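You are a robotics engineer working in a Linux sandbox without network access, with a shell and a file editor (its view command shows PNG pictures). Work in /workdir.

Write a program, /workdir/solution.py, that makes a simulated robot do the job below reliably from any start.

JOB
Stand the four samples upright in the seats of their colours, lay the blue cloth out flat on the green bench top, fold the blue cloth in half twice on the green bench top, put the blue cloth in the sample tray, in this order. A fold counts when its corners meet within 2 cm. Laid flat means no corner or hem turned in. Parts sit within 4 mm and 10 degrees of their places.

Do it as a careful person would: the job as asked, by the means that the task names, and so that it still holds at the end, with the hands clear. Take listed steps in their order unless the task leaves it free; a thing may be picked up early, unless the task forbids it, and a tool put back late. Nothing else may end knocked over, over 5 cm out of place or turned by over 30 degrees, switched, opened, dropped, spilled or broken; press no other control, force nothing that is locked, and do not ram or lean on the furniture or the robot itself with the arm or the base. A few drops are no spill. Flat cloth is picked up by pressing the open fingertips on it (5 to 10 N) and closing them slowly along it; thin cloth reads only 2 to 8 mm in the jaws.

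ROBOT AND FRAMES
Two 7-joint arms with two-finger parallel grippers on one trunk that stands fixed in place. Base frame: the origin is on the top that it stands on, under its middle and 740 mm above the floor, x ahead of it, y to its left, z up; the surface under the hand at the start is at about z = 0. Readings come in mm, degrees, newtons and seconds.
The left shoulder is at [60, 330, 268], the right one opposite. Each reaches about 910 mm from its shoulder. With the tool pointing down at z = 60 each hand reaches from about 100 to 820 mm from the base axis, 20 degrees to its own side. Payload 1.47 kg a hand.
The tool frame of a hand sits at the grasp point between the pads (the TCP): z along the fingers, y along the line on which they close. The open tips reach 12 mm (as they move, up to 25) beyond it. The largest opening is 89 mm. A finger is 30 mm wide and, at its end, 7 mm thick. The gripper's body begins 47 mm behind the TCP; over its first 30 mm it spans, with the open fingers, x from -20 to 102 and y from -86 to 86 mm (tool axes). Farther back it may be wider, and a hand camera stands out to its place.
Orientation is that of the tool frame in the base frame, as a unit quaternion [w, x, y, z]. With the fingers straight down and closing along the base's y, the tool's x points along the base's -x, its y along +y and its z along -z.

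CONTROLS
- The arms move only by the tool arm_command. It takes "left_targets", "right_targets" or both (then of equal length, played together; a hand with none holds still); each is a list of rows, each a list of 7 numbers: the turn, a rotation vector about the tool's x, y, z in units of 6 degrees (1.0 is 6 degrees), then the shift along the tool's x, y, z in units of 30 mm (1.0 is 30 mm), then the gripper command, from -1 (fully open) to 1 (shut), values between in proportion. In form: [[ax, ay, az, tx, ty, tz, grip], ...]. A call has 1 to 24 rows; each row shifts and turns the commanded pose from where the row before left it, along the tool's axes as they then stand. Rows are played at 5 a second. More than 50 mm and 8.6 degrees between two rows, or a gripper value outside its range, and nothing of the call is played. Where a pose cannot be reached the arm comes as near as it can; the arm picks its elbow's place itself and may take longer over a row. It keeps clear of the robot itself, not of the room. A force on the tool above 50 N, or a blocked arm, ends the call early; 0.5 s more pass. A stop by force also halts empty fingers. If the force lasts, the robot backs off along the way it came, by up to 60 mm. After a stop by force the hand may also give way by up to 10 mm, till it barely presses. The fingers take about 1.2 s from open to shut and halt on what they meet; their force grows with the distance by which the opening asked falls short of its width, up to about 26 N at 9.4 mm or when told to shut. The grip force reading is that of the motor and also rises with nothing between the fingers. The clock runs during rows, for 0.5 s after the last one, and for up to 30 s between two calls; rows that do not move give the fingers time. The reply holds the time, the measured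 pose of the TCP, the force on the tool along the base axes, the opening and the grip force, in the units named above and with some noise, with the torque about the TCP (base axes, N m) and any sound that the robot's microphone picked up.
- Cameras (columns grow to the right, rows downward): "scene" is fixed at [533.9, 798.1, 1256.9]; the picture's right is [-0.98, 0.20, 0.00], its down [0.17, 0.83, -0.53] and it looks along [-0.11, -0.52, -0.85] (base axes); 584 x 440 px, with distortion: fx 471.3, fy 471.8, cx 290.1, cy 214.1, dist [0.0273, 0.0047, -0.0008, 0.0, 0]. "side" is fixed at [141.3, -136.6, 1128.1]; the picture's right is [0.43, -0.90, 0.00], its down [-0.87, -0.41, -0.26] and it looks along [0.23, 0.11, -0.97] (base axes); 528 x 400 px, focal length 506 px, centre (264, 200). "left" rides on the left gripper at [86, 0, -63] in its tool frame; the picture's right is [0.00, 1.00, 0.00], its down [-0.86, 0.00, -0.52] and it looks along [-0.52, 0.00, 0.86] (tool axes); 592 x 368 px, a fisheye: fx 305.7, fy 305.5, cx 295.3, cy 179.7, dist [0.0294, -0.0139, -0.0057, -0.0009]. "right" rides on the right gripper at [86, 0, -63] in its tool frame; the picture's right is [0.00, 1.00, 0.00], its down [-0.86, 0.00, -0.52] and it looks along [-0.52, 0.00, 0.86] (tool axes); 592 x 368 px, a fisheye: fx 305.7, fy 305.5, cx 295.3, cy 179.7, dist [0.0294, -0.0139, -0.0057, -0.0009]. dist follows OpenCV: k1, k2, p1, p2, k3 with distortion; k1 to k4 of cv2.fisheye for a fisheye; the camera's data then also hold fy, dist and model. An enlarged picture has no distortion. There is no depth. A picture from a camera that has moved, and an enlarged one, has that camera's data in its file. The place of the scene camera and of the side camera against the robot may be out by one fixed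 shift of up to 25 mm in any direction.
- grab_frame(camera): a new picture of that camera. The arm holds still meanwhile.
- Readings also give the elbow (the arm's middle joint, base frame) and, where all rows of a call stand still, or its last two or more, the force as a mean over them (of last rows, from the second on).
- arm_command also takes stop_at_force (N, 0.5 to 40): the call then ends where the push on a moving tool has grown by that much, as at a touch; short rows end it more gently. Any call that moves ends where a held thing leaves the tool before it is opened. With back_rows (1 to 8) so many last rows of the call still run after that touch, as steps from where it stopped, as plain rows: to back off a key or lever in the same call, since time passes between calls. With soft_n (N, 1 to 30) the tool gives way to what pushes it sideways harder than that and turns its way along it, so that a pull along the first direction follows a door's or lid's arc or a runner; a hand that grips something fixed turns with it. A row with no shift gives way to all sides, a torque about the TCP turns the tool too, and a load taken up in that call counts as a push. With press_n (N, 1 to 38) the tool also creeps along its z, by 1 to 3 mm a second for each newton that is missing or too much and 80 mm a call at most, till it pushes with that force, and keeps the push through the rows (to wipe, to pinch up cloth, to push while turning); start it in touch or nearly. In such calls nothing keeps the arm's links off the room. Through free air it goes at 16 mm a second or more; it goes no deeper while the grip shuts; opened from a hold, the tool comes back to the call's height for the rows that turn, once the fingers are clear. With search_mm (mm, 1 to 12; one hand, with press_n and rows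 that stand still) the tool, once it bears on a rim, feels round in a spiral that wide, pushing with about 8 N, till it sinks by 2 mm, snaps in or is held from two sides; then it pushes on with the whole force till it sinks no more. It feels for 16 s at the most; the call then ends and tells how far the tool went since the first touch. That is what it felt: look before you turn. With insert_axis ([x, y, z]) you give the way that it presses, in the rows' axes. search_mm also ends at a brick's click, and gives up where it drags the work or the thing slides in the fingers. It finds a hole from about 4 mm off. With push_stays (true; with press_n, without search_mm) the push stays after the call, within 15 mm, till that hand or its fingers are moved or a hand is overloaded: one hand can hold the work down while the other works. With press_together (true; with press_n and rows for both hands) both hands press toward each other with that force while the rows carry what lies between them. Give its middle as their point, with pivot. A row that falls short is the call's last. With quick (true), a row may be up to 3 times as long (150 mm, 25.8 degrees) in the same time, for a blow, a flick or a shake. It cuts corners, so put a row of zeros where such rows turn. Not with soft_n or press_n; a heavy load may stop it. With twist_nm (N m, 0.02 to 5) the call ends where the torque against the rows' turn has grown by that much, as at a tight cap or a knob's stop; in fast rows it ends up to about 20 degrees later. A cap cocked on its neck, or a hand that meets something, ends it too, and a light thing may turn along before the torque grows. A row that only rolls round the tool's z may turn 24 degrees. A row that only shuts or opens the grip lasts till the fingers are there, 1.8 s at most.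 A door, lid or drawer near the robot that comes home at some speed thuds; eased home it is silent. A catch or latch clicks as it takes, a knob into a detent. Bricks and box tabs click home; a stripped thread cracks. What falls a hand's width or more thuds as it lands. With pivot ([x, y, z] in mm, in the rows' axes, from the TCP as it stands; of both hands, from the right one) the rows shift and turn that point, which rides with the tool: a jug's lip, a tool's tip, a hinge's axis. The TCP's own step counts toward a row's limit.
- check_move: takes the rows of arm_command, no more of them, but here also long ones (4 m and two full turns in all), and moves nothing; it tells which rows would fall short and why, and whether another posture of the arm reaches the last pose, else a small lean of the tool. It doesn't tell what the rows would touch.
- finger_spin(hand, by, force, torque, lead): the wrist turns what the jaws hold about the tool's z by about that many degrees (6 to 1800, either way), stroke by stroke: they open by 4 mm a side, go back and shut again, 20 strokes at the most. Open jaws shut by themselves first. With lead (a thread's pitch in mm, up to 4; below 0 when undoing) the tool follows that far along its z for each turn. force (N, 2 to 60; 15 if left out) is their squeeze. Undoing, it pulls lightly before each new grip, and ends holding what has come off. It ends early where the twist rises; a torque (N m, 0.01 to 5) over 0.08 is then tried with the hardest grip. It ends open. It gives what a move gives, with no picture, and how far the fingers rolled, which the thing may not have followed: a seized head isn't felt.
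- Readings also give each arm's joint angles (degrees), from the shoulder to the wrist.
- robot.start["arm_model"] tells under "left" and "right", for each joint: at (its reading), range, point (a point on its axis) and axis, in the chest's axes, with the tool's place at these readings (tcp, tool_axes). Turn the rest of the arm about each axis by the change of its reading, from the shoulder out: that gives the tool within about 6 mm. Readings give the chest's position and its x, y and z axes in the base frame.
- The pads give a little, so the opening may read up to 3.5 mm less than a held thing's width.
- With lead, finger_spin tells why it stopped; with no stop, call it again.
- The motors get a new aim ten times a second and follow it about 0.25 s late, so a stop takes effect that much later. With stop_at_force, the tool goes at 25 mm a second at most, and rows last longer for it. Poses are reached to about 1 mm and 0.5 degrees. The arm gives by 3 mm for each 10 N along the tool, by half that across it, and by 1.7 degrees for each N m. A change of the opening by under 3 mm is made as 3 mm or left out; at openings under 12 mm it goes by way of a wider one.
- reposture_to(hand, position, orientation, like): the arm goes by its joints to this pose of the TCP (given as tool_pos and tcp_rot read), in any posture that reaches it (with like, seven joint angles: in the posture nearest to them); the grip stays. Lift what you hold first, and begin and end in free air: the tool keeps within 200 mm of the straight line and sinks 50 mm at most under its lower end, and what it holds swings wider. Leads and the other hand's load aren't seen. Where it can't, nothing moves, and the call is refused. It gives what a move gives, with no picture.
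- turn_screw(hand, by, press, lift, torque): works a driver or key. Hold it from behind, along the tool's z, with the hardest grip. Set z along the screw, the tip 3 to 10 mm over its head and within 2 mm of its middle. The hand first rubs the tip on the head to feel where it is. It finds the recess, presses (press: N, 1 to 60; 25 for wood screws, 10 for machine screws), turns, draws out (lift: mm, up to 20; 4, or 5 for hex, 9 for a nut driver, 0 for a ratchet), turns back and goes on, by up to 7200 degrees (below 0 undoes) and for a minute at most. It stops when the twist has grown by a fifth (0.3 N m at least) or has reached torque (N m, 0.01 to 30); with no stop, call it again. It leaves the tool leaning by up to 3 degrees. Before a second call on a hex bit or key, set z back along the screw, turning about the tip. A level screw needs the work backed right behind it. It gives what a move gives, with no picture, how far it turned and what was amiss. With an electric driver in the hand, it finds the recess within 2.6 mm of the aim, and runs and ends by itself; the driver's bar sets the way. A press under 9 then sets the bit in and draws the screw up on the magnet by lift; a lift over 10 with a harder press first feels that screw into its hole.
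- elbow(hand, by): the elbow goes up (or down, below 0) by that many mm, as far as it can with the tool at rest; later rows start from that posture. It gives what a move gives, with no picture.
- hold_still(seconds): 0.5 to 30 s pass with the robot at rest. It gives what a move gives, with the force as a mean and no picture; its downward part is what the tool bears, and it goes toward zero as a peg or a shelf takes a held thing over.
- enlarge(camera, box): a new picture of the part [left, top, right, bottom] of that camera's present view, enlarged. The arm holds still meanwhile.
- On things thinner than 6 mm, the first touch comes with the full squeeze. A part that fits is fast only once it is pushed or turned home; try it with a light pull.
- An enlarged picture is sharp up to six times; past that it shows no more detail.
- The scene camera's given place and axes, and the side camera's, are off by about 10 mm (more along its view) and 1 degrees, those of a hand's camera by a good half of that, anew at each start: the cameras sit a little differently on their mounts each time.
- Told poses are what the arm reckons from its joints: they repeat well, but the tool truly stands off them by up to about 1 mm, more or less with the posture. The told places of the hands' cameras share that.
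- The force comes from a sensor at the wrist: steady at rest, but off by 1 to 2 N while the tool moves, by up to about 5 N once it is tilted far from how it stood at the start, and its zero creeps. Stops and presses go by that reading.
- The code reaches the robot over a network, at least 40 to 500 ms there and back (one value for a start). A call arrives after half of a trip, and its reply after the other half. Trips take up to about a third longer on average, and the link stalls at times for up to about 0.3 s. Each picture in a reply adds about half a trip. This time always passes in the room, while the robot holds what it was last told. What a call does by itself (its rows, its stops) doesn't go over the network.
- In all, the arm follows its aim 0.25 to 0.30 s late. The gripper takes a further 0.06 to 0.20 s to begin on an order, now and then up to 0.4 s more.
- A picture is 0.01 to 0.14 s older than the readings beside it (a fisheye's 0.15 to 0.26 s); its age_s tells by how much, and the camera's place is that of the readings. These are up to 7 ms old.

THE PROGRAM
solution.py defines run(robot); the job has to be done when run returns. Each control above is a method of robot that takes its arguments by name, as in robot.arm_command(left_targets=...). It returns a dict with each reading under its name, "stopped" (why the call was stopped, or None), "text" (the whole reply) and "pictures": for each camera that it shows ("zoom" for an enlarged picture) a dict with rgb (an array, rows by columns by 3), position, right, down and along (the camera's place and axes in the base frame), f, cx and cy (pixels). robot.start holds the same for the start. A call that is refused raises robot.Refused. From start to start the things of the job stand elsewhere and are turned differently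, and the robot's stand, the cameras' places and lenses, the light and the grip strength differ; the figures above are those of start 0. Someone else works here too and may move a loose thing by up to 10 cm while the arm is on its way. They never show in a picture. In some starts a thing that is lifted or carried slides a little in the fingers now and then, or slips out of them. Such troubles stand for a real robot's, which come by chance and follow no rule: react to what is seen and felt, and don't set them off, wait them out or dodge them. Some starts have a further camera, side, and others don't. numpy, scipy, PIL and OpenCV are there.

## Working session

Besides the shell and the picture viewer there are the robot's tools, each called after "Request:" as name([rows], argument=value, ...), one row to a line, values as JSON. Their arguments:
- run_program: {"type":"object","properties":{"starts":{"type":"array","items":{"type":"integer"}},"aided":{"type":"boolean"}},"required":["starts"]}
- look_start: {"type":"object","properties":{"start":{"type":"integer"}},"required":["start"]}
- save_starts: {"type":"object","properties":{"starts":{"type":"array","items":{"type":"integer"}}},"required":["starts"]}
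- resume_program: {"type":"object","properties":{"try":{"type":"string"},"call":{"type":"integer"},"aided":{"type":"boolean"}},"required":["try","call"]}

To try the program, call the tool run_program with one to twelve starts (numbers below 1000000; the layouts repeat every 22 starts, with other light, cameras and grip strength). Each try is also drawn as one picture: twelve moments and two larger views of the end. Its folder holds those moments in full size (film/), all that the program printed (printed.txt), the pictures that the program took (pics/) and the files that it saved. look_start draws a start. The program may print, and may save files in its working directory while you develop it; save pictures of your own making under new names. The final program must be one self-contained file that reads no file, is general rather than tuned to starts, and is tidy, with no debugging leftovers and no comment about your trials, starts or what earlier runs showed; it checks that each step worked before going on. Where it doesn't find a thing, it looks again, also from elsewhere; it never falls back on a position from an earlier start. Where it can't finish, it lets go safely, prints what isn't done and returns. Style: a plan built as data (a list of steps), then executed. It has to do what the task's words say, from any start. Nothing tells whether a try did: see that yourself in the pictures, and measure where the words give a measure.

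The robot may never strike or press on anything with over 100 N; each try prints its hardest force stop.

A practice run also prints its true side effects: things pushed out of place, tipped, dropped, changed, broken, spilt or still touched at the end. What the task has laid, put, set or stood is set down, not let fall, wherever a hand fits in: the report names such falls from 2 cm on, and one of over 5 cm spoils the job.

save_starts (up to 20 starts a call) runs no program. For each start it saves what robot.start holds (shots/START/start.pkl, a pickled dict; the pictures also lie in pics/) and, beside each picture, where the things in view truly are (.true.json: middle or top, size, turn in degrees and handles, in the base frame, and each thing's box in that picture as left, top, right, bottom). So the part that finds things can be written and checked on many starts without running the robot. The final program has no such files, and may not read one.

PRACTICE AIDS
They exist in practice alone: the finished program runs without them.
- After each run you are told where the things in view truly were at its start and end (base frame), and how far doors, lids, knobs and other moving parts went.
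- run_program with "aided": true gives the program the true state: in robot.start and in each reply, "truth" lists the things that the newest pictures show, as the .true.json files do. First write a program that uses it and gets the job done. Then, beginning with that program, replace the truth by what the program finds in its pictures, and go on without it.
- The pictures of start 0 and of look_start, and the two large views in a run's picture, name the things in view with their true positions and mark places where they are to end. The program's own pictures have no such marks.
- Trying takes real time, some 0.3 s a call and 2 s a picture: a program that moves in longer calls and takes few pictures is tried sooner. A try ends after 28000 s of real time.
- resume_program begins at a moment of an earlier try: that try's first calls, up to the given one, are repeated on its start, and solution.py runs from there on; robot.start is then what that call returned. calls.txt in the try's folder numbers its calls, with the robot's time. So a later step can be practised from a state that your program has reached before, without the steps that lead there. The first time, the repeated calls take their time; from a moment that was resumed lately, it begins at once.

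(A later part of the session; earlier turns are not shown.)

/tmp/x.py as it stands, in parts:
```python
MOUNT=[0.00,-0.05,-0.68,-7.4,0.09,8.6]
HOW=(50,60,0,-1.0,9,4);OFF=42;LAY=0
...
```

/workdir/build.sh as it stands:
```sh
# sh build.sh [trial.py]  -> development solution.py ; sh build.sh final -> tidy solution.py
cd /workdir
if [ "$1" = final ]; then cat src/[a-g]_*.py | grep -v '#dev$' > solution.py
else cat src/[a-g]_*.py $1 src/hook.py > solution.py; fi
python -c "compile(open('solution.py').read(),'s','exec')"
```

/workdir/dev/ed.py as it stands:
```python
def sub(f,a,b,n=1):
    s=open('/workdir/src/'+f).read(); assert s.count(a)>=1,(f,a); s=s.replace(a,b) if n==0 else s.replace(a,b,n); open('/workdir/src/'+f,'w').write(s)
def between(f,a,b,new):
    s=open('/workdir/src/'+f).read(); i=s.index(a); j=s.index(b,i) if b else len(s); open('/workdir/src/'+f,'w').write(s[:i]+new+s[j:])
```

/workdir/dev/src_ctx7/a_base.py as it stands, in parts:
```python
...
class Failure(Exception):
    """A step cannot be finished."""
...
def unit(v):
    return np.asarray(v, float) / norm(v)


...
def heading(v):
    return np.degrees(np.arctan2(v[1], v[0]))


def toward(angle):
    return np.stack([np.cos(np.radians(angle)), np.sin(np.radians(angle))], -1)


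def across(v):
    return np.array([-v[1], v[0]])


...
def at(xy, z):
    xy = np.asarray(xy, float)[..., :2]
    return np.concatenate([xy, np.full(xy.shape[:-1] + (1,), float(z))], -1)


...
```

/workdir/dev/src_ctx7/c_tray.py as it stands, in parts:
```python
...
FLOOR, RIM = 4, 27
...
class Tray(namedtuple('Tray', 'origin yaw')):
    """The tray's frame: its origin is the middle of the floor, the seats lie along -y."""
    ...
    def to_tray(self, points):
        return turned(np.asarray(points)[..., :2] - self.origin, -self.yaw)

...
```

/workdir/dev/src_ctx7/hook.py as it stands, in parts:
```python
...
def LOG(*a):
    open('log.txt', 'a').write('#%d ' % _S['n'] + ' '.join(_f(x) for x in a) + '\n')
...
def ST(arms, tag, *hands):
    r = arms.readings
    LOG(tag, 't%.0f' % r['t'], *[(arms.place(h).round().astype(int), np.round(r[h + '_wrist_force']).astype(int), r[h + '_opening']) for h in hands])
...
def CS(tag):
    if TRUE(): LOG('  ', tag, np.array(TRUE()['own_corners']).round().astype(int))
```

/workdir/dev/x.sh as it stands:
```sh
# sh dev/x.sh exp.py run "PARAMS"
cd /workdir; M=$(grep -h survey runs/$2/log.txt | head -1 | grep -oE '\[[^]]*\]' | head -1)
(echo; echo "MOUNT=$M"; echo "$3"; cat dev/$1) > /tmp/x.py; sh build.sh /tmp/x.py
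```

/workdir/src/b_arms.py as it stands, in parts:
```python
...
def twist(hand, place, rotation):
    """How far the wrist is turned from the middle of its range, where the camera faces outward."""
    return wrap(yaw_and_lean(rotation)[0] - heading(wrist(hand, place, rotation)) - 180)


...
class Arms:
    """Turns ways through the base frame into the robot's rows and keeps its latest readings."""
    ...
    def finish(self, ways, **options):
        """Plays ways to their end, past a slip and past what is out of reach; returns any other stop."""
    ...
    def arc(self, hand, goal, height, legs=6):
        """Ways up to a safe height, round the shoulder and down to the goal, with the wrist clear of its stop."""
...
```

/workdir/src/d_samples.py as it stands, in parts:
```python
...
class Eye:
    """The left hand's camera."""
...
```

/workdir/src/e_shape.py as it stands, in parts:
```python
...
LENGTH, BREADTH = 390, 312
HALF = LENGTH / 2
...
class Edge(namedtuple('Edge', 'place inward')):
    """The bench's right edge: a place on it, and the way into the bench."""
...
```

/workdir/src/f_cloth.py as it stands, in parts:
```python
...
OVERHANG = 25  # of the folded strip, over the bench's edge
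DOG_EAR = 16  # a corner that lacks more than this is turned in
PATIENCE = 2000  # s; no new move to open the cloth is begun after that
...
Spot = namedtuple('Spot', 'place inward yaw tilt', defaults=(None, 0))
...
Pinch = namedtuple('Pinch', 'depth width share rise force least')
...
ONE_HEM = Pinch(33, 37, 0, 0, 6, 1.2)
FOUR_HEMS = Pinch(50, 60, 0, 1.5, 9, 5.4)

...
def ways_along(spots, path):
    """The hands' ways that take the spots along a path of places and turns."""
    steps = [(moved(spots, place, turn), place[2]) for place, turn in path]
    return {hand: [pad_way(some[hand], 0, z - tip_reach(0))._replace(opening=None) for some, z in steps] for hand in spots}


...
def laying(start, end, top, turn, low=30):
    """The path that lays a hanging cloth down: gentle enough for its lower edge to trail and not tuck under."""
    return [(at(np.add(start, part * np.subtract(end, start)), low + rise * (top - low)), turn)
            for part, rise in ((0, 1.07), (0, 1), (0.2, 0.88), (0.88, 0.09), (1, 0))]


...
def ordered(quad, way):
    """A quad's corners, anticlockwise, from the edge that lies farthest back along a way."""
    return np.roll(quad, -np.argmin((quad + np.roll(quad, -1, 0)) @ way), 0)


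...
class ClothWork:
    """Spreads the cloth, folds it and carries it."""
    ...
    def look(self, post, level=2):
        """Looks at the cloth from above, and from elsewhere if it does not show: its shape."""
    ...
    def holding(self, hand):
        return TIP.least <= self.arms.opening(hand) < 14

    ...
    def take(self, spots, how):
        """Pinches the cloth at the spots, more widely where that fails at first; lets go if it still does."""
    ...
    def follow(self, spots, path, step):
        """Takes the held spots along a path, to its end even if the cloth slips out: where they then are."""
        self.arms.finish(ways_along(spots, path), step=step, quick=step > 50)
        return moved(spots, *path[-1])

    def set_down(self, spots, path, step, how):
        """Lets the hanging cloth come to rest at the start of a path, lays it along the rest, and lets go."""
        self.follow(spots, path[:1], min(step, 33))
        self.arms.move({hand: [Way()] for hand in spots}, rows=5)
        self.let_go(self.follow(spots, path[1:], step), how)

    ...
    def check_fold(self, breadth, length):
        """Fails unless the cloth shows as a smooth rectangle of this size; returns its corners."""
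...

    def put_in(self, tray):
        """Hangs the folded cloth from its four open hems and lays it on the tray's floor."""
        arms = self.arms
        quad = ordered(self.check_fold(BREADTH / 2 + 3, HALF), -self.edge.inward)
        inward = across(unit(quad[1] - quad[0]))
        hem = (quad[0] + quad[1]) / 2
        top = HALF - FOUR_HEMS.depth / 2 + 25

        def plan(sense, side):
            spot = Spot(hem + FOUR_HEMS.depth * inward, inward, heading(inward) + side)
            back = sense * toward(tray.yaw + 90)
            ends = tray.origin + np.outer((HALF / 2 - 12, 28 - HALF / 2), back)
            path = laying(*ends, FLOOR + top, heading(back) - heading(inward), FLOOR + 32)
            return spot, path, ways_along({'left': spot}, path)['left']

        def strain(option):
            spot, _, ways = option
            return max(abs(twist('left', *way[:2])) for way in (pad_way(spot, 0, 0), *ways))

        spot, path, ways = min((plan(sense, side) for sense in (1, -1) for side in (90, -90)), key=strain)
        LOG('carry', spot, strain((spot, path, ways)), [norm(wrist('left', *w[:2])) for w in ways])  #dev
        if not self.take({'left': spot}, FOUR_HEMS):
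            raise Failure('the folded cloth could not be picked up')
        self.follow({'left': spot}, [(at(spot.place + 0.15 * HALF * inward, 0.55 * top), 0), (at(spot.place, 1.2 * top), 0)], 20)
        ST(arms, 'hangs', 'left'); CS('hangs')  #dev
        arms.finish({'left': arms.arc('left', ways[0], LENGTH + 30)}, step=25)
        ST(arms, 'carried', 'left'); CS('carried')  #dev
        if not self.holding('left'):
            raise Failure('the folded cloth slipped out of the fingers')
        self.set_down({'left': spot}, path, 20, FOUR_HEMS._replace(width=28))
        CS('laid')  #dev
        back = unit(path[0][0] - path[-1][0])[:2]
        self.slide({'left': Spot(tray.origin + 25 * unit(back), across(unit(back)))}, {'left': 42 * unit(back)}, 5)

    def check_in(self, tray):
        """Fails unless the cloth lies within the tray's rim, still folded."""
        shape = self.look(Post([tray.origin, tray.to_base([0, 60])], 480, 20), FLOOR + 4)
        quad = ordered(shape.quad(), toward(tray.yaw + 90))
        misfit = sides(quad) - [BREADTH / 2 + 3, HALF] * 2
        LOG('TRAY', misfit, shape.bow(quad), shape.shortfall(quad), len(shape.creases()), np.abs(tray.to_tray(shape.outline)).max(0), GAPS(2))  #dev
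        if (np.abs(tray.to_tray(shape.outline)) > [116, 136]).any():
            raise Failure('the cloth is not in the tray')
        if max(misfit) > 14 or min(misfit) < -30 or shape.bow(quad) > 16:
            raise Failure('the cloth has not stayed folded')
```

```bash
cd /workdir; cat src/c_tray.py src/d_samples.py
```

```text
# ---------------------------------------------------------------- the tray and its samples

def lathe(*profile):
    """A round body from (height, radius) pairs, as a list of level outlines."""
    return [at(radius * toward(np.arange(0, 360, 10)), z) for z, radius in profile]


def block(half, rounding, *heights):
    round_ = toward(np.arange(5, 360, 10))
    return [at(np.sign(round_) * (half - rounding) + rounding * round_, z) for z in heights]


FLOOR, RIM = 4, 27
LIFT = 48
TRAY_OUTLINE = np.array([[-116, -196], [116, -196], [116, 136], [-116, 136]])

# colour; sample and seat as outlines; the seat's place in the tray's frame;
# the width and the fingertips' height at the grip; the turn after which the sample looks the same
Sample = namedtuple('Sample', 'name colour body seat_colour seat place width grip_height period')
SAMPLES = [
    Sample('handle', 'green',
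           block(13.25, 8, 4) + block(13.5, 8, 18, 34) + block(12.75, 8, 48) + lathe((48, 10), (54.5, 10)),
           'deep green', block(18, 0.5, 4, 17), (-87, -160), 27, 30, 90),
    Sample('ferrule', 'brass', lathe((9, 5.5), (15, 7), (27, 6.75), (39, 5.5), (47, 4.7)),
           'brass', lathe((4, 12), (18, 12)), (29, -160), 14, 24, 0),
    Sample('runner', 'red', lathe((4, 9.5), (7, 9.5), (10, 8.25), (24, 8.25), (29, 12.75), (34.5, 12.75)),
           'red', lathe((4, 4.75), (25, 4.75)), (-29, -160), 25, 24, 0),
    Sample('end cap', 'black', lathe((4, 13), (6.5, 13), (12, 10), (22.5, 7.8), (27.5, 4.2)),
           'black', lathe((4, 3.25), (15, 3.25)), (87, -160), 17, 15, 0),
]


class Tray(namedtuple('Tray', 'origin yaw')):
    """The tray's frame: its origin is the middle of the floor, the seats lie along -y."""

    def to_base(self, points):
        return self.origin + turned(points, self.yaw)

    def to_tray(self, points):
        return turned(np.asarray(points)[..., :2] - self.origin, -self.yaw)

    def rim(self, margin=0):
        return at(self.to_base(np.array([[-1, -1], [1, -1], [1, 1], [-1, 1]]) * [116 + margin, 136 + margin]), RIM)


def colours(view):
    """How much each pixel is of each sample's colour, and of none, taking the tray as white."""
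    rgb = cv2.GaussianBlur(view.rgb.astype(np.float32), (0, 0), 0.8)
    light = rgb.min(-1)
    rgb = rgb / np.median(rgb[light >= np.percentile(light, 85)], 0) + 0.03
    r, g, b = np.moveaxis(rgb, -1, 0)
    warm, yellow = (r - g) / (r + g), (g - b) / (g + b)
    share = {'red': ramp(warm, 0.1, 0.3) * (1 - ramp(yellow, 0.15, 0.25)),
             'brass': ramp(yellow, 0.07, 0.23) * ramp(warm, -0.04, 0.02),
             'green': ramp(-warm, 0.03, 0.15), 'deep green': ramp(-warm, 0.12, 0.3)}
    share['black'] = (1 - ramp(rgb.max(-1), 0.22, 0.5)) * (1 - np.max(list(share.values()), 0))
    share['any'] = np.max(list(share.values()), 0)
    share['dark'] = 1 - rgb.min(-1)
    return share


def mid_height(body):
    return (body[0][0, 2] + body[-1][0, 2]) / 2


def silhouette(view, bodies, place, yaw, level):
    """The polygons that bodies cover at a level, as the camera sees them."""
    return [hull(view.cast(np.vstack(pair) @ spin(yaw * UP).T + at(place, 0), level))
            for body in bodies for pair in zip(body, body[1:])]


def match_outline(view, inside, outside, bodies, guess, yaw, reach, blur, screen=None):
    """Where, within reach, the bodies' outline best parts much of one image from little of another."""
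    level, step = mid_height(bodies[0]), blur / 3
    solids = silhouette(view, bodies, guess, yaw, level)
    half = np.abs(np.vstack(solids) - guess).max() + 3 * blur
    stencil = Grid(guess, half, step)
    depth = depth_inside(stencil.fill(*solids), step)
    band = depth * np.exp(-(depth / blur) ** 2 / 2)
    if screen is not None:
        band *= 1 - 0.99 * stencil.fill(view.cast(screen, level))
    grid = Grid(guess, half + reach, step)
    inner, outer = (correlate(view.plan(grid, level, image), side / side.sum())
                    for image, side in ((inside, np.maximum(band, 0)), (outside, np.minimum(band, 0))))
    return grid.peak(np.where(norm(grid.points() - guess) <= reach, inner - outer, -1))


def locate(view, share, colour, bodies, guess, yaw, reach, screen=None, tint=0):
    """The place of bodies of a colour, perhaps partly behind a screen, and their match, up to 1.

    The last fit goes by darkness, with tint times the colour added where shadows would mislead it.
    """
    own = share[colour] + share['black'] * (colour == 'green')
    place, score = match_outline(view, own, share['any'], bodies, guess, yaw, reach, 3, screen)
    if norm(place - guess) > 8:
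        place, score = match_outline(view, own, share['any'], bodies, place, yaw, 12, 3, screen)
    sharp = share['dark'] + tint * share[colour]
    for reach in (4, 2):
        place, _ = match_outline(view, sharp, sharp, bodies, place, yaw, reach, 1, screen)
    return place, score


def tray_outline(view):
    """The middle and the heading (up to half a turn) of the best white rectangle, and its contrast."""
    grid = Grid([250, 500], 520, 5)
    rgb = view.plan(grid, 15).astype(np.float32)
    light = rgb.min(-1)
    bench = np.median(light[rgb[..., 1] > 1.15 * rgb[..., ::2].max(-1)])
    light = ramp(light, 1.1 * bench, 1.6 * bench)
    stencil, best = Grid([0, 0], 230, 5), (None, 0, -np.inf)
    for yaw in range(0, 180, 3):
        depth = depth_inside(stencil.fill(turned(TRAY_OUTLINE - TRAY_OUTLINE.mean(0), yaw)), 5)
        inner, outer = (depth > 0) & (depth < 30), (depth < 0) & (depth > -20)
        match = correlate(light, inner / inner.sum() - outer / outer.sum())
        match[(np.abs(grid.points() - [250, 500]) > 330).any(-1)] = -np.inf
        middle, contrast = grid.peak(np.maximum(match, -1))
        if contrast > best[2]:
            best = middle, yaw, contrast
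    return best


def adjust(sightings, mount, tray, places):
    """Fits the camera's mount, the tray's pose and the samples' places to the sightings.

    A sighting is a picture, a sample's name or a seat's place in the tray, its height and the ray to it.
    """
    def unpack(x):
        return x[:6], Tray(x[6:8], x[8]), dict(zip(places, x[9:].reshape(-1, 2)))

    def errors(x):
        mount_, tray_, places_ = unpack(x)
        out = [mount_ / [0.7, 0.7, 0.7, 5, 5, 8], (x - start)[6:] / 100]
        for picture, key, level, ray in sightings:
            view = View(picture, mount_)
            place = places_[key] if key in places_ else tray_.to_base(key)
            out.append((view.cast(view.eye + view.axes @ ray, level) - place) / (norm(ray) / 700))
        return np.concatenate(out)

    start = np.r_[mount, tray.origin, tray.yaw, np.ravel(list(places.values()))]
    return unpack(least_squares(errors, start, loss='cauchy', f_scale=2).x)


def clearance(obstacles, place, rotation, opening):
    """The least distance from the points to the fingers and the gripper's body."""
    points = (obstacles - place) @ rotation
    points[:, 1] = abs(points[:, 1])
    tip, half = tip_reach(opening), opening / 2
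    boxes = [((-15, half, -47), (15, half + thick, tip - back)) for back, thick in ((0, 7), (6, 13), (18, 22))]
    boxes.append(((-20, 0, -130), (102, 86, -47)))
    return min(norm(np.maximum(0, np.maximum(low - points, points - high))).min() for low, high in boxes)


def grip_pose(sample, place, yaw, pitch):
    """The TCP's pose that has the sample's axis between the pads, with the tips at the grip's height."""
    rotation = pointing(yaw, pitch)
    return at(place, sample.grip_height + 12) - rotation[:, 2] * (tip_reach(sample.width) - 12), rotation


def filled(view, share, sample, tray):
    """Whether a sample's colour shows beyond its seat in a slanting view, or in the middle of a wide seat."""
    place = tray.to_base(sample.place)
    grid = Grid(place, 70, 0.5)
    body, seat = (depth_inside(grid.fill(*silhouette(view, [outlines], place, tray.yaw, FLOOR)), grid.step)
                  for outlines in (sample.body, sample.seat))
    part = seat > 14 if seat.max() > 14 else (body > 1.5) & (seat < -2)
    cover = view.plan(grid, FLOOR, np.float32(share[sample.seat_colour]))[part]
    LOG('  cover', sample.name, len(cover), cover.sum() / max(1, len(cover)))  #dev
    return cover.sum() > 0.25 * len(cover)


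class Eye:
    """The left hand's camera."""

    def __init__(self, arms):
        self.arms = arms
        self.mount = np.zeros(6)
        self.lens = None

    def hover(self, spot, height, turn=0, pitch=20, nearest=300, other=None):
        """Brings the camera over a spot, or as near to it as is easy for the arm, and the other hand to its goal."""
        offset = spot - SHOULDER['left']
        spot = SHOULDER['left'] + unit(offset) * max(norm(offset), nearest)
        rotation = pointing(heading(offset) + 180 + turn, pitch)
        goals = {'left': Way(at(spot, height) - rotation @ CAMERA, rotation, WIDE)}
        self.arms.travel(goals | ({'right': other} if other else {}), 200, within=15)

    def look(self):
        self.lens = self.arms.picture('left')
        return View(self.lens, self.mount)

    def zoom(self, point, radius):
        """An enlarged view of what lies within the radius of a point."""
        rotation = self.arms.rotation('left')
        right, down, along = (rotation @ spin([0, -31.1, 0]) @ spin(90 * UP)).T
        now = dict(self.lens, position=self.arms.place('left') + rotation @ CAMERA, right=right, down=down, along=along)
        rim = View(now, self.mount).pixels(point + at(radius * toward(np.arange(0, 360, 30)), 0))
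        size = np.array(self.lens['rgb'].shape[1::-1])
        half = min(np.ptp(rim, axis=0).max(), size[1]) / 2
        middle = np.clip((rim.min(0) + rim.max(0)) / 2, half, size - half)
        return View(self.arms.picture('left', [int(v) for v in (*(middle - half), *(middle + half))]), self.mount)


class SampleWork:
    """Finds the tray and its samples, and stands each sample in its seat."""

    def __init__(self, arms, eye):
        self.arms, self.eye = arms, eye
        self.tray = None
        self.places = {}
        self.yaws = {}
        self.seated = set()

    def landmark(self, sample):
        """The colour and the bodies that are to be seen at a sample's seat."""
        if sample.name in self.seated:
            return sample.colour, [sample.body, sample.seat]
        return sample.seat_colour, [sample.seat]

    def locate_seat(self, view, share, sample, reach):
        tray = self.tray
        screen = tray.rim(2) if reach < 20 else None
        return locate(view, share, *self.landmark(sample), tray.to_base(sample.place), tray.yaw, reach, screen, tint=1)

    def locate_loose(self, view, share, sample, reach):
        return locate(view, share, sample.colour, [sample.body], self.places[sample.name], self.yaws[sample.name], reach)

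    def find_tray(self):
        """Looks for the tray from high up, and tells its ends apart by the seats."""
        for bearing, radius in ((45, 390), (75, 360), (15, 390), (45, 520)):
            self.eye.hover(SHOULDER['left'] + radius * toward(bearing), 690 if radius < 400 else 600, pitch=18)
            middle, yaw, contrast = tray_outline(self.eye.look())
            LOG('outline', middle, yaw, contrast)  #dev
            if contrast < 0.25:
                continue
            self.eye.hover(middle, 540)
            view = self.eye.zoom(at(middle, 15), 230)
            share = colours(view)
            trays = [Tray(middle - turned(TRAY_OUTLINE.mean(0), a), a) for a in (yaw, yaw + 180)]
            scores = [np.mean([locate(view, share, *self.landmark(s), tray.to_base(s.place), tray.yaw, 40)[1]
                               for s in SAMPLES]) for tray in trays]
            LOG('ends', scores)  #dev
            if max(scores) > 0.4:
                self.tray = trays[np.argmax(scores)]
                return view
        raise Failure('the sample tray was not found')

    def survey(self):
        """Measures the tray and the loose samples from three sides, and the camera's mount with them."""
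        pictures = [self.find_tray().picture]
        middle = self.tray.to_base([0, -80])
        for turn in (-85, 85):
            self.eye.hover(middle, 340, turn, nearest=220)
            pictures.append(self.eye.zoom(at(middle, 15), 165).picture)
        shares = [colours(View(picture)) for picture in pictures]
        loose = [s for s in SAMPLES if s.name not in self.seated]
        self.yaws = {s.name: self.tray.yaw for s in loose}
        self.places = {}
        for sample in loose:
            place, score = locate(View(pictures[0], self.eye.mount), shares[0], sample.colour, [sample.body],
                                  self.tray.to_base([0, -30]), self.tray.yaw, 210)
            LOG('sample', sample.name, place, score)  #dev
            if score > 0.5:
                self.places[sample.name] = place
        for reach in (40, 6):
            sightings = []
            for picture, share in zip(pictures, shares):
                sightings += self.sight(View(picture, self.eye.mount), share, reach)
            self.eye.mount, self.tray, self.places = adjust(sightings, self.eye.mount, self.tray, self.places)
            for sample in loose:
                if sample.period and sample.name in self.places:
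                    self.yaws[sample.name] = self.find_yaw(sample, pictures, shares)
        LOG('survey', len(sightings), self.eye.mount, self.tray, self.places, self.yaws)  #dev

    def sight(self, view, share, reach):
        """The lines of sight to the seats and to the loose samples that a view shows."""
        found = [(s.place, self.landmark(s)[1][0], *self.locate_seat(view, share, s, reach)) for s in SAMPLES]
        found += [(s.name, s.body, *self.locate_loose(view, share, s, reach)) for s in SAMPLES if s.name in self.places]
        return [(view.picture, key, mid_height(body), (at(place, mid_height(body)) - view.eye) @ view.axes)
                for key, body, place, score in found if score > 0.5]

    def find_yaw(self, sample, pictures, shares):
        yaws = self.tray.yaw + np.arange(0, sample.period, 10)
        fits = [sum(match_outline(View(picture, self.eye.mount), share['green'], share['green'], [sample.body],
                                  self.places[sample.name], yaw, 4, 1.2)[1]
                    for picture, share in zip(pictures, shares)) for yaw in yaws]
        yaw = heading(fits @ toward(yaws * 360 / sample.period)) * sample.period / 360
        return self.tray.yaw + wrap(yaw - self.tray.yaw, sample.period)

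    def obstacles(self, held):
        """Points on everything near the tray that the hand has to keep clear of."""
        rim = self.tray.rim(-1)
        points = [*np.linspace(rim, np.roll(rim, 1, 0), 50)]
        points += [ring + at(SHOULDER['left'], 0) for ring in lathe(*((z, 70) for z in range(20, 260, 30)))]
        for sample in SAMPLES:
            if sample is not held:
                seat = self.tray.to_base(sample.place)
                for body, place in ((sample.seat, seat), (sample.body, self.places.get(sample.name, seat))):
                    points += [ring @ spin(self.tray.yaw * UP).T + at(place, 0) for ring in body]
        return np.vstack(points)

    def choose_grip(self, sample):
        """The yaw against the sample and the pitch that leave most room, both for taking and for seating it."""
        obstacles = self.obstacles(sample)
        ends = ((self.places[sample.name], self.yaws[sample.name], sample.width + 24),
                (self.tray.to_base(sample.place), self.tray.yaw, sample.width + 8))

        def cost(grip):
            total = abs(grip[1]) / 2
            for place, yaw, opening in ends:
                pose = grip_pose(sample, place, yaw + grip[0], grip[1])
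                cramped = max(0, 205 - norm(wrist('left', *pose)))
                turn = abs(twist('left', *pose))
                tight = max(0, 7 - clearance(obstacles, *pose, opening))
                total += 3 * cramped + tight ** 2 + turn / 30 + max(0, turn - 130)
            return total

        best = min(product(range(0, 360, sample.period or 10), range(0, -31, -5)), key=cost)
        LOG('grip', sample.name, best, cost(best))  #dev
        return best

    def view_seat(self, sample):
        view = self.eye.zoom(at(self.tray.to_base(sample.place), 25), 60)
        return view, colours(view)

    def holds(self, sample):
        return abs(self.arms.opening('left') - sample.width) < 5

    def take(self, sample, yaw, pitch):
        """Grips a standing sample and lifts it: the pose at which it was gripped, or None."""
        arms, known = self.arms, self.places[sample.name]
        place, rotation = grip_pose(sample, known, yaw, pitch)
        arms.travel({'left': Way(place + 70 * UP, rotation, sample.width + 24)}, 110)
        view = self.eye.zoom(at(known, mid_height(sample.body)), 55)
        seen, score = self.locate_loose(view, colours(view), sample, 12)
        LOG('hover', sample.name, (seen - known) @ rotation[:2, :2], score)  #dev
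        if score < 0.5 or norm(seen - known) > 9:
            return None
        goal = Way(place + at(seen - known, 0), rotation)
        blocked = arms.go('left', Way(goal.place + 45 * UP, rotation)) or arms.go('left', goal, stop_at_force=6)
        if not blocked and arms.settle({'left': goal}, 0.7) < 3:
            arms.go('left', Way(opening=sample.width + 4), Way(opening=0), rows=4)
            ST(arms, 'gripped', 'left')  #dev
            if self.holds(sample):
                arms.shift('left', LIFT * UP, step=15)
                return goal
            arms.go('left', Way(opening=sample.width + 24), rows=4)
        arms.shift('left', 70 * UP)
        return None

    def lower(self, sample, goal, beyond):
        """Carries the held sample over a goal and lowers it till it bears: how high above the goal, or None."""
        arms = self.arms
        over = Way(goal.place + LIFT * UP, goal.rotation)
        if arms.go('left', *arms.arc('left', over, 0), step=25) or not self.holds(sample):
            return None
        arms.settle({'left': over}, 0.5)
        arms.go('left', Way(goal.place - beyond * UP, goal.rotation), step=3, stop_at_force=4)
        ST(arms, 'lowered', 'left'); LOG('   off', arms.place('left') - goal.place)  #dev
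        return arms.place('left')[2] - goal.place[2] if self.holds(sample) else None

    def insert(self, sample, goal):
        """Lowers the held sample into its seat, feeling for the way in if it meets the seat's top."""
        arms = self.arms
        height = self.lower(sample, goal, 1)
        if height is not None and height > 4:
            arms.go('left', Way(), rows=4, press_n=8, search_mm=4, insert_axis=(goal.rotation.T @ -UP).tolist())
            ST(arms, 'SEARCHED', 'left'); LOG('   off', arms.place('left') - goal.place, arms.readings['stopped'])  #dev
        return height is not None and arms.place('left')[2] <= goal.place[2] + 4

    def release(self):
        self.arms.finish({'left': [Way(opening=self.arms.opening('left') + 8), Way()]}, rows=3)
        self.arms.finish({'left': [Way(self.arms.place('left') + 70 * UP)]}, step=20)

    def try_to_seat(self, sample):
        """Looks at the seat, brings the sample there and looks again; what does not go in is put back."""
        arms, tray = self.arms, self.tray
        turn, pitch = self.choose_grip(sample)
        place, rotation = grip_pose(sample, tray.to_base(sample.place), tray.yaw + turn, pitch)
        arms.travel({'left': Way(place + 70 * UP, rotation, sample.width + 24)}, 130)
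        seen, score = self.locate_seat(*self.view_seat(sample), sample, 12)
        off = seen - tray.to_base(sample.place)
        LOG('seat', sample.name, off, score)  #dev
        if score < 0.4 or norm(off) > 7:
            return False
        origin = self.take(sample, self.yaws[sample.name] + turn, pitch)
        if origin is None:
            return False
        if not self.insert(sample, Way(place + at(off * (norm(off) < 2.5), 0), rotation)):
            ST(arms, 'FAILED', 'left')  #dev
            arms.finish({'left': [Way(at(arms.place('left'), place[2] + LIFT + 10))]}, step=15)
            if self.holds(sample):
                self.lower(sample, origin, 8)
            self.release()
            return False
        self.release()
        return filled(*self.view_seat(sample), sample, tray)

    def filled_seats(self):
        """Looks at the row of seats at a slant, past the fingers: the samples that stand where they should."""
        tray = self.tray
        middle = tray.to_base([0, -160])
        post = min((tray.to_base([0, y]) for y in (-360, 40)), key=lambda p: abs(norm(p - SHOULDER['left']) - 400))
        bearing = wrap(heading(middle - post) - heading(post - SHOULDER['left']))
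        turn = np.clip(bearing, -85, 85)
        self.eye.hover(post, 380, turn, pitch=20 + 25 * toward(bearing - turn)[0])
        view = self.eye.zoom(at(middle, 25), 130)
        share = colours(view)
        return {sample.name for sample in SAMPLES if filled(view, share, sample, tray)}

    def stand(self, sample):
        """Stands a sample in its seat; after a try that failed, everything is measured anew."""
        for attempt in range(5):
            if sample.name in self.seated:
                return
            if attempt or sample.name not in self.places:
                self.survey()
            seat = self.tray.to_base(sample.place)
            if norm(self.places.get(sample.name, seat) - seat) > 20:
                done = self.try_to_seat(sample)
            else:
                done = sample.name in self.filled_seats()
                LOG('LOST?', done, TRUE({'end cap': 'black end cap', 'runner': 'red runner', 'ferrule': 'brass ferrule', 'handle': 'green handle'}[sample.name]))  #dev
            if done:
                self.seated.add(sample.name)
                self.places.pop(sample.name, None)
                return
        raise Failure(f'the {sample.name} is not in its seat')

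    def confirm(self):
        """Fails unless every seat is filled; the tray is measured anew if it is not where it was."""
        if len(self.filled_seats()) < len(SAMPLES):
            self.survey()
            self.seated = self.filled_seats()
        if len(self.seated) < len(SAMPLES):
            raise Failure('a sample has left its seat')
```

```bash
cd /workdir; cat src/e_shape.py; nproc; uptime
```

```text
# ---------------------------------------------------------------- seeing the cloth

LENGTH, BREADTH = 390, 312
HALF = LENGTH / 2

# its place, the way into the cloth, the angle that the cloth fills round it, and its index in the outline
Corner = namedtuple('Corner', 'place inward angle index')
# its ends, anticlockwise, the outline along it, its length, and which of its ends are corners
Hem = namedtuple('Hem', 'ends points length cornered')


class Edge(namedtuple('Edge', 'place inward')):
    """The bench's right edge: a place on it, and the way into the bench."""

    def depth(self, points):
        return (points - self.place) @ self.inward

    def beside(self, x, depth):
        along = across(self.inward)
        return self.place + along * (x - self.place[0]) / along[0] + depth * self.inward


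def bench_edge(view):
    """The straight line at which the green top ends on the right, or None."""
    grid = Grid([430, -450], 180, 1.5)
    r, g, b = np.moveaxis(cv2.GaussianBlur(view.plan(grid, 0).astype(np.float32), (0, 0), 1), -1, 0)
    green = g - np.maximum(r, b)
    _, labels, sizes, _ = cv2.connectedComponentsWithStats(np.uint8(green > 0.45 * np.percentile(green[-60:], 70)))
    rows = (labels == 1 + np.argmax(sizes[1:, cv2.CC_STAT_AREA])).argmax(0)
    points = grid.place(np.c_[np.arange(grid.size), rows - 0.5])
    fit = cv2.fitLine(points.astype(np.float32), cv2.DIST_L1, 0, 0.01, 0.001)[:, 0].astype(float)
    edge = Edge(fit[2:], across(fit[:2]) * np.sign(fit[0]))
    straight = np.mean((abs(edge.depth(points)) < 3) & (rows > 0))
    LOG('edge', edge, straight)  #dev
    return edge if straight > 0.55 and edge.inward[1] > 0.97 else None


class Shape:
    """The cloth's outline on the bench near a place; it runs anticlockwise, and is empty if no cloth is there."""

    def __init__(self, view, near, edge, level):
        self.grid = Grid(near, 400, 1.5)
        r, g, b = np.moveaxis(cv2.GaussianBlur(view.rgb.astype(np.float32), (0, 0), 0.8), -1, 0)
        blue = view.plan(self.grid, level, (b - g) / (r + g + b + 30))
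        x, y = np.moveaxis(self.grid.points(), -1, 0)
        clear_of_mast = (x > 80) | (y < -60) & (x > -40) | (y > 200)
        mask = np.uint8((blue > 0.03) & clear_of_mast & (edge.depth(self.grid.points()) > 0))
        mask = cv2.morphologyEx(mask, cv2.MORPH_OPEN, np.ones((3, 3)))
        contours = cv2.findContours(mask, cv2.RETR_EXTERNAL, cv2.CHAIN_APPROX_NONE)[0]
        outlines = [self.grid.place(c[::-1, 0]) for c in contours if cv2.contourArea(c) > 2000]
        self.outline = max(outlines, key=lambda o: self.grid.fill(o)[blue > 0.12].sum(), default=np.zeros((0, 2)))
        self.mask = self.grid.fill(self.outline) if outlines else 0 * mask
        self.body = self.grid.points()[self.mask > 0]
        self.spread = len(self.body) * self.grid.step ** 2 / (LENGTH * BREADTH)
        self.light = cv2.GaussianBlur(np.log(view.plan(self.grid, level, r + g + b) + 10), (0, 0), 0.8)

    @cached_property
    def depth(self):
        return depth_inside(self.mask, self.grid.step)

    def creases(self):
        """The places well inside the outline where the shading shows a tuck or the edge of a layer."""
        slope = np.hypot(*np.gradient(self.light, self.grid.step))
        return self.grid.points()[(slope > 0.03) & (self.depth > 12)]

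    def sample(self, image, points):
        column, row = np.moveaxis(np.clip(np.round(self.grid.cell(points)).astype(int), 0, self.grid.size - 1), -1, 0)
        return image[row, column]

    def angles(self, radius):
        """The angle that the cloth fills within a radius, at each point of the outline."""
        disc = norm(Grid([0, 0], radius, self.grid.step).points()) <= radius
        return 360 * self.sample(correlate(self.mask.astype(np.float32), disc / disc.sum()), self.outline)

    @cached_property
    def corners(self):
        near, far = self.angles(24), self.angles(50)
        found = []
        for index in np.argsort(near + far / 2):
            place = self.outline[index]
            if near[index] + far[index] / 2 < 228 and all(norm(place - corner.place) > 30 for corner in found):
                inward = unit(self.body[norm(self.body - place) < 40].mean(0) - place)
                found.append(Corner(place, inward, far[index], index))
        return found

    def straight_run(self, corner, sense):
        """The outline from just past a corner on, forward or back, as far as it runs straight."""
        points = np.roll(self.outline, -corner.index, 0)[sense * np.arange(len(self.outline) // 2)]
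        points = points[np.argmax(norm(points - corner.place) > 22):]
        for end in range(10, len(points), 2):
            bow = abs((points[:end] - points[0]) @ across(unit(points[end] - points[0])))
            if bow.max() > 5 + 0.025 * norm(points[end] - points[0]):
                return points[:max(bow.argmax(), end - 25) + 1]
        return points

    def hems(self):
        """The straight edges that begin at what looks like one of the cloth's own corners."""
        square = []
        for corner in self.corners:
            runs = [self.straight_run(corner, sense) for sense in (1, -1)]
            if min(norm(run[-1] - run[0]) for run in runs) > 50:
                ways = [unit(run[:70][-1] - run[0]) for run in runs]
                if abs(wrap(heading(ways[1]) - heading(ways[0]) - 92)) < 17:
                    tip = runs[0][0] + ways[0] * np.linalg.solve(np.transpose(ways), runs[1][0] - runs[0][0])[0]
                    square.append((tip, runs))
        hems = []
        for tip, runs in square:
            for run, sense in zip(runs, (1, -1)):
                others = [other for other, _ in square if norm(other - run[-1]) < 35]
                ends = [tip, others[0] if others else run[-1]]
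                hems.append(Hem(ends[::sense], run, norm(ends[1] - tip), [True, bool(others)][::sense]))
        return hems

    def quad(self):
        """Where the four straight lines that fit the outline best meet, anticlockwise."""
        points = cv2.boxPoints(cv2.minAreaRect(self.outline.astype(np.float32))).astype(float)
        for width in (45, 15, 6):
            lines = []
            for a, b in zip(points, np.roll(points, -1, 0)):
                along, aside = ((self.outline - a) @ np.array([unit(b - a), across(unit(b - a))]).T).T
                near = self.outline[(abs(aside) < width) & (along > 15) & (along < norm(b - a) - 15)]
                fit = cv2.fitLine(np.vstack([near, a, b]).astype(np.float32), cv2.DIST_HUBER, 2, 0.01, 0.01)[:, 0]
                lines.append(np.r_[across(fit[:2]), -across(fit[:2]) @ fit[2:]])
            meets = np.cross(lines, np.roll(lines, 1, 0))
            points = meets[:, :2] / meets[:, 2:]
        return points

    def bluntness(self, points):
        """By how many degrees the outline near each point is blunter than a corner that lies out."""
        angles, distances = self.angles(24), norm(np.asarray(points)[:, None] - self.outline)
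        return np.array([max(0, angles[some < max(30, some.min() + 5)].min() - 127) for some in distances])

    def shortfall(self, points):
        """How far the points lie from the outline."""
        return norm(np.asarray(points)[:, None] - self.outline).min(1)

    def bow(self, quad, ends=1):
        """How far a quad's sides stray from the outline, with so many of twelve points left out at their ends."""
        return self.shortfall(np.linspace(quad, np.roll(quad, -1, 0), 12)[ends:-ends].reshape(-1, 2)).max()


def sides(quad):
    return norm(np.roll(quad, -1, 0) - quad)
2
 02:19:57 up 16:23,  0 users,  load average: 0.00, 0.00, 0.00
```

```bash
cd /workdir; cat dev/ed.py; cat dev/e56.py; cat > /tmp/e.py <<'E'
exec(open('dev/ed.py').read())
between('f_cloth.py','    def put_in(self, tray):','    def check_in(self, tray):','''    def put_in(self, tray):
        """Hangs the folded cloth from its four open hems, beside its corners, and lays it on the tray's floor."""
        arms = self.arms
        quad = ordered(self.check_fold(BREADTH / 2 + 3, HALF), -self.edge.inward)
        along = unit(quad[1] - quad[0])
        place = (quad[0] + quad[1]) / 2 + ASIDE * along + FOUR_HEMS.depth * across(along)
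        spots = {'left': Spot(place, across(along), heading(-along))}
        top = HALF + 10

        def path_in(back):
            ends = tray.origin + np.outer((HALF / 2, 40 - HALF / 2), back) - 0.8 * ASIDE * across(back)
            return laying(*ends, FLOOR + top, heading(back) - heading(across(along)), FLOOR + 32)

        path = min(map(path_in, toward(tray.yaw + np.array([90, -90]))),
                   key=lambda path: max(abs(twist('left', *way[:2])) for way in ways_along(spots, path)['left']))
        if not self.take(spots, FOUR_HEMS):
            raise Failure('the folded cloth could not be picked up')
        self.follow(spots, [(at(place + 0.15 * HALF * across(along), 0.52 * top), 0), (at(place, 1.15 * top), 0)], 20)
        self.eye.look()  #dev
        ST(arms, 'hangs', 'left'); CS('hangs')  #dev
        arms.finish({'left': arms.arc('left', ways_along(spots, path)['left'][0], LENGTH + 30)}, step=25)
        ST(arms, 'carried', 'left'); CS('carried')  #dev
        if not self.holding('left'):
            raise Failure('the folded cloth slipped out of the fingers')
        self.set_down(spots, path, 20, FOUR_HEMS._replace(width=28))

''')
sub('f_cloth.py','FOUR_HEMS = Pinch(50, 60, 0, 1.5, 9, 5.4)','FOUR_HEMS = Pinch(50, 60, 0, 0.5, 9, 3.5)')
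sub('f_cloth.py',"DOG_EAR = 16 ","ASIDE = 35  # from the middle of the folded cloth's open end to the grip, toward the four corners\nDOG_EAR = 16 ")
E
python /tmp/e.py; grep -n "def put_in" -A3 src/f_cloth.py; grep -n "def check_in" -B3 src/f_cloth.py
```

```text
def sub(f,a,b,n=1):
    s=open('/workdir/src/'+f).read(); assert s.count(a)>=1,(f,a); s=s.replace(a,b) if n==0 else s.replace(a,b,n); open('/workdir/src/'+f,'w').write(s)
def between(f,a,b,new):
    s=open('/workdir/src/'+f).read(); i=s.index(a); j=s.index(b,i) if b else len(s); open('/workdir/src/'+f,'w').write(s[:i]+new+s[j:])
def trial(robot):
    global FOUR_HEMS
    arms = Arms(robot); eye = Eye(arms); cw=ClothWork(arms,eye); cw.lane=120
    eye.mount=np.array(MOUNT); cw.edge=Edge(np.array([400.,-430]),np.array([0,1.]))
    FOUR_HEMS=Pinch(*HOW)
    tray=Tray(np.array([188.,602]),355)
    cw.put_in(tray); CS('slid'); back=-toward(tray.yaw+90)
    cw.stroke(with_yaws({'left':Spot(tray.origin-10*back,back)})); CS('ironed'); LOG(GAPS(2))
    for a in (1,):
        inw=unit(back+across(back)*a*0.6); corner=tray.origin-83*back-a*70*across(back)
        cw.stroke(with_yaws({'left':Spot(corner+85*inw,inw)})); CS('corner'); LOG(GAPS(2))
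    cw.check_in(tray)
562:    def put_in(self, tray):
563-        """Hangs the folded cloth from its four open hems, beside its corners, and lays it on the tray's floor."""
564-        arms = self.arms
565-        quad = ordered(self.check_fold(BREADTH / 2 + 3, HALF), -self.edge.inward)
585-            raise Failure('the folded cloth slipped out of the fingers')
586-        self.set_down(spots, path, 20, FOUR_HEMS._replace(width=28))
587-
588:    def check_in(self, tray):
```

```bash
cd /workdir; cat > dev/e58.py <<'E'
def trial(robot):
    global FOUR_HEMS, ASIDE
    arms = Arms(robot); eye = Eye(arms); cw=ClothWork(arms,eye); cw.lane=120
    eye.mount=np.array(MOUNT); cw.edge=Edge(np.array([400.,-430]),np.array([0,1.]))
    FOUR_HEMS=Pinch(*HOW); ASIDE=OFF
    tray=Tray(np.array([188.,602]),355)
    cw.put_in(tray); CS('laid')
    cw.check_in(tray)
    q=cw.shape.quad(); LOG('in tray',tray.to_tray(q),tray.to_tray(q.mean(0)))
E
sh dev/x.sh e58.py 102_start73 "HOW=(50,60,0,0.5,9,3.5);OFF=35"
```

```text
(no output)
```

Request:
resume_program(try="102_start73", call=230, aided=true)

```text
start 73: the program ran to its end; ended at 534 s after 27 calls; force stops 0; side effects: none; picture: runs/119_start73/film.png
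truly, at the start (base frame, mm): green handle middle [239.0, 626.0, 30.0], turned -5.0 degrees; red runner middle [226.0, 532.0, 20.0], turned -5.0 degrees; brass ferrule middle [136.0, 535.0, 27.0], turned -5.0 degrees; black end cap middle [149.0, 629.0, 16.0], turned -5.0 degrees; blue cloth middle [164.0, -154.0, 19.0], its own corners [[159.0, -167.0, 1.0], [194.0, -268.0, 13.0], [179.0, -233.0, 1.0], [24.0, -58.0, 1.0]], 29% lying open; green bench top top [345.0, 195.0, 0.0], turned -90.0 degrees; sample tray top [187.0, 601.0, 4.0], turned -5.0 degrees; sample tray middle [184.0, 571.0, 14.0], turned -5.0 degrees
truly, at the end (base frame, mm): green handle middle [86.0, 450.0, 31.0], turned -9.0 degrees; red runner middle [144.0, 445.0, 21.0], turned -4.0 degrees; brass ferrule middle [201.0, 440.0, 28.0], turned -5.0 degrees; black end cap middle [260.0, 434.0, 17.0], turned -4.0 degrees; blue cloth middle [188.0, 594.0, 12.0], its own corners [[249.0, 504.0, 5.0], [253.0, 510.0, 6.0], [246.0, 498.0, 5.0], [242.0, 499.0, 7.0]], 23% lying open; green bench top top [345.0, 195.0, 0.0], turned -90.0 degrees; sample tray top [187.0, 601.0, 4.0], turned -5.0 degrees; sample tray middle [184.0, 571.0, 14.0], turned -5.0 degrees
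```

```bash
cd /workdir; cat runs/119_start73/log.txt; ls runs/119_start73; cat dev/pv.py
```

```text
#5 look 0.26 (((396,-60,1),(397,-66,2),(396,-56,1),(400,-61,11)),0.27,16.0)
#5 FOLD [-1.76,3.8,-3.8,4.1] 1.32 [1.21,0.87,1.70,1.42] 0 [6,4,11,10,11,12]
#11 pinched t499 ([442,-101,27],[0,3,11],5.9)
#14 hangs t504 ([437,-105,229],[0,0,0],5.9)
#14    hangs [[394,-100,201],[395,-98,205],[395,-98,215],[399,-98,220]]
#17 carried t518 ([225,696,221],[0,0,0],5.3)
#17    carried [[264,691,191],[267,690,198],[266,687,206],[263,687,211]]
#22    laid [[249,504,5],[253,510,6],[246,498,5],[242,499,7]]
#27 look 0.23 (((249,504,5),(253,510,6),(246,498,5),(242,499,7)),0.23,33.0)
#27 TRAY [-2.3,-49.5,3.8,5.0] 8.5 [16.5,5.4,0.48,4.4] 58 [88.3,98.9] [7,7,9,14,16,5]
#27 CRASH Traceback (most recent call last):
  File "solution.py", line 1643, in run
    try: _run(_Proxy(robot))
         ~~~~^^^^^^^^^^^^^^^
  File "solution.py", line 1596, in trial
    cw.check_in(tray)
    ~~~~~~~~~~~^^^^^^
  File "solution.py", line 1530, in check_in
    raise Failure('the cloth has not stayed folded')
<run_path>.Failure: the cloth has not stayed folded

#27 END real 211
calls.txt
film
film.png
log.txt
p003.jpg
p003.pkl
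p005.jpg
p005.pkl
p014.jpg
p014.pkl
p025.jpg
p025.pkl
p027.jpg
p027.pkl
pics
printed.txt
solution.py
# python dev/pv.py HEIGHT run:n,n,n run:n ...
import cv2,glob,numpy as np,sys
H=int(sys.argv[1]); ims=[]
for a in sys.argv[2:]:
    r,ns=a.split(':'); k,*st=r.split('_'); d=glob.glob('/workdir/runs/%s_start%s'%(k,st[0] if st else '*'))[0]
    for n in ns.split(','):
        f=sorted(glob.glob(d+'/p[0-9]*.jpg'),key=lambda f:int(f.split('/p')[-1][:-4]))[int(n)] if int(n)<0 else d+'/p%03d.jpg'%int(n)
        i=cv2.imread(f); i=cv2.resize(i,(int(i.shape[1]*H/i.shape[0]),H),interpolation=cv2.INTER_AREA)
        cv2.putText(i,r+':'+f.split('/p')[-1][:-4],(3,13),0,0.45,(0,255,255),1); ims.append(i)
W=1300; rows=[];r=[];w=0
for i in ims:
    if w+i.shape[1]>W: rows.append(r);r=[];w=0
    r.append(i);w+=i.shape[1]
rows.append(r); W=max(sum(i.shape[1] for i in r) for r in rows)
cv2.imwrite('/workdir/v/m.png',np.vstack([np.pad(np.hstack(r),((0,0),(0,W-sum(i.shape[1] for i in r)),(0,0))) for r in rows]))
```

```bash
cd /workdir; python dev/pv.py 400 119:14,27
```

```text
(no output)
```

View /workdir/v/m.png

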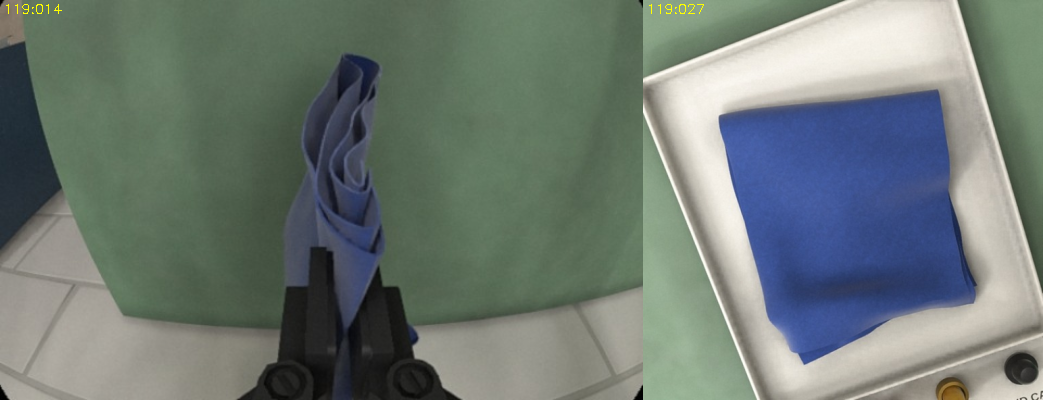

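```bash
cd /workdir; cat > /tmp/e.py <<'E'
exec(open('dev/ed.py').read())
sub('f_cloth.py','''            ends = tray.origin + np.outer((HALF / 2, 40 - HALF / 2), back) - 0.8 * ASIDE * across(back)
            return laying(*ends, FLOOR + top, heading(back) - heading(across(along)), FLOOR + 32)
''','''            start, end = tray.origin + 109 * back, tray.origin - 78 * back - ASIDE * across(back)
            return laying(start, end, FLOOR + top, heading(start - end) - heading(across(along)), FLOOR + 32)
''')
E
python /tmp/e.py; sed -i 's/^    cw.check_in(tray)$/    try: cw.check_in(tray)\n    except Failure as e: LOG(e)/' dev/e58.py; sh dev/x.sh e58.py 102_start73 "HOW=(50,60,0,0.5,9,3.5);OFF=35"
```

```text
(no output)
```

Request:
resume_program(try="102_start73", call=230, aided=true)

```text
start 73: the program ran to its end; ended at 535 s after 27 calls; force stops 0; side effects: none; picture: runs/120_start73/film.png
truly, at the start (base frame, mm): green handle middle [239.0, 626.0, 30.0], turned -5.0 degrees; red runner middle [226.0, 532.0, 20.0], turned -5.0 degrees; brass ferrule middle [136.0, 535.0, 27.0], turned -5.0 degrees; black end cap middle [149.0, 629.0, 16.0], turned -5.0 degrees; blue cloth middle [164.0, -154.0, 19.0], its own corners [[159.0, -167.0, 1.0], [194.0, -268.0, 13.0], [179.0, -233.0, 1.0], [24.0, -58.0, 1.0]], 29% lying open; green bench top top [345.0, 195.0, 0.0], turned -90.0 degrees; sample tray top [187.0, 601.0, 4.0], turned -5.0 degrees; sample tray middle [184.0, 571.0, 14.0], turned -5.0 degrees
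truly, at the end (base frame, mm): green handle middle [86.0, 450.0, 31.0], turned -9.0 degrees; red runner middle [144.0, 445.0, 21.0], turned -4.0 degrees; brass ferrule middle [201.0, 440.0, 28.0], turned -5.0 degrees; black end cap middle [260.0, 434.0, 17.0], turned -4.0 degrees; blue cloth middle [190.0, 570.0, 9.0], its own corners [[260.0, 516.0, 5.0], [262.0, 495.0, 5.0], [257.0, 491.0, 7.0], [235.0, 478.0, 38.0]], 24% lying open; green bench top top [345.0, 195.0, 0.0], turned -90.0 degrees; sample tray top [187.0, 601.0, 4.0], turned -5.0 degrees; sample tray middle [184.0, 571.0, 14.0], turned -5.0 degrees
```

```bash
cd /workdir; cat runs/120_start73/log.txt; sh dev/x.sh e58.py 102_start73 "HOW=(36,46,0,1.5,9,1.5);OFF=35"
```

```text
#5 look 0.26 (((396,-60,1),(397,-66,2),(396,-56,1),(400,-61,11)),0.27,16.0)
#5 FOLD [-1.60,3.7,-3.6,5.0] 2.0 [1.26,1.10,1.30,2.4] 0 [6,4,11,10,11,12]
#11 pinched t499 ([442,-101,27],[1,2,12],6.3)
#14 hangs t504 ([437,-105,228],[0,0,0],6.3)
#14    hangs [[399,-101,201],[399,-96,206],[402,-97,215],[423,-107,243]]
#17 carried t518 ([198,711,221],[0,0,0],5.3)
#17    carried [[239,713,194],[238,707,198],[235,710,207],[213,714,236]]
#22    laid [[260,516,5],[262,495,5],[257,491,7],[235,478,38]]
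#27 look 0.24 (((260,516,5),(262,495,5),(257,491,7),(235,478,38)),0.24,38.0)
#27 TRAY [-4.5,-28.3,0.92,10.3] 8.1 [4.0,2.8,1.51,4.2] 72 [85.7,131] [21,25,56,7,46,40]
#27 in tray [[-71.2,-134],[80.5,-105],[79.9,62.1],[-79.7,71.6]] [2.4,-26.1]
#27 END real 197
```

Request:
resume_program(try="102_start73", call=230, aided=true)

```text
start 73: the program ran to its end; ended at 535 s after 27 calls; force stops 0; side effects: none; picture: runs/121_start73/film.png
truly, at the start (base frame, mm): green handle middle [239.0, 626.0, 30.0], turned -5.0 degrees; red runner middle [226.0, 532.0, 20.0], turned -5.0 degrees; brass ferrule middle [136.0, 535.0, 27.0], turned -5.0 degrees; black end cap middle [149.0, 629.0, 16.0], turned -5.0 degrees; blue cloth middle [164.0, -154.0, 19.0], its own corners [[159.0, -167.0, 1.0], [194.0, -268.0, 13.0], [179.0, -233.0, 1.0], [24.0, -58.0, 1.0]], 29% lying open; green bench top top [345.0, 195.0, 0.0], turned -90.0 degrees; sample tray top [187.0, 601.0, 4.0], turned -5.0 degrees; sample tray middle [184.0, 571.0, 14.0], turned -5.0 degrees
truly, at the end (base frame, mm): green handle middle [86.0, 450.0, 31.0], turned -9.0 degrees; red runner middle [144.0, 445.0, 21.0], turned -4.0 degrees; brass ferrule middle [201.0, 440.0, 28.0], turned -5.0 degrees; black end cap middle [260.0, 434.0, 17.0], turned -4.0 degrees; blue cloth middle [217.0, 679.0, 24.0], its own corners [[246.0, 667.0, 5.0], [323.0, 706.0, 26.0], [225.0, 668.0, 8.0], [240.0, 496.0, 24.0]], 30% lying open; green bench top top [345.0, 195.0, 0.0], turned -90.0 degrees; sample tray top [187.0, 601.0, 4.0], turned -5.0 degrees; sample tray middle [184.0, 571.0, 14.0], turned -5.0 degrees
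```

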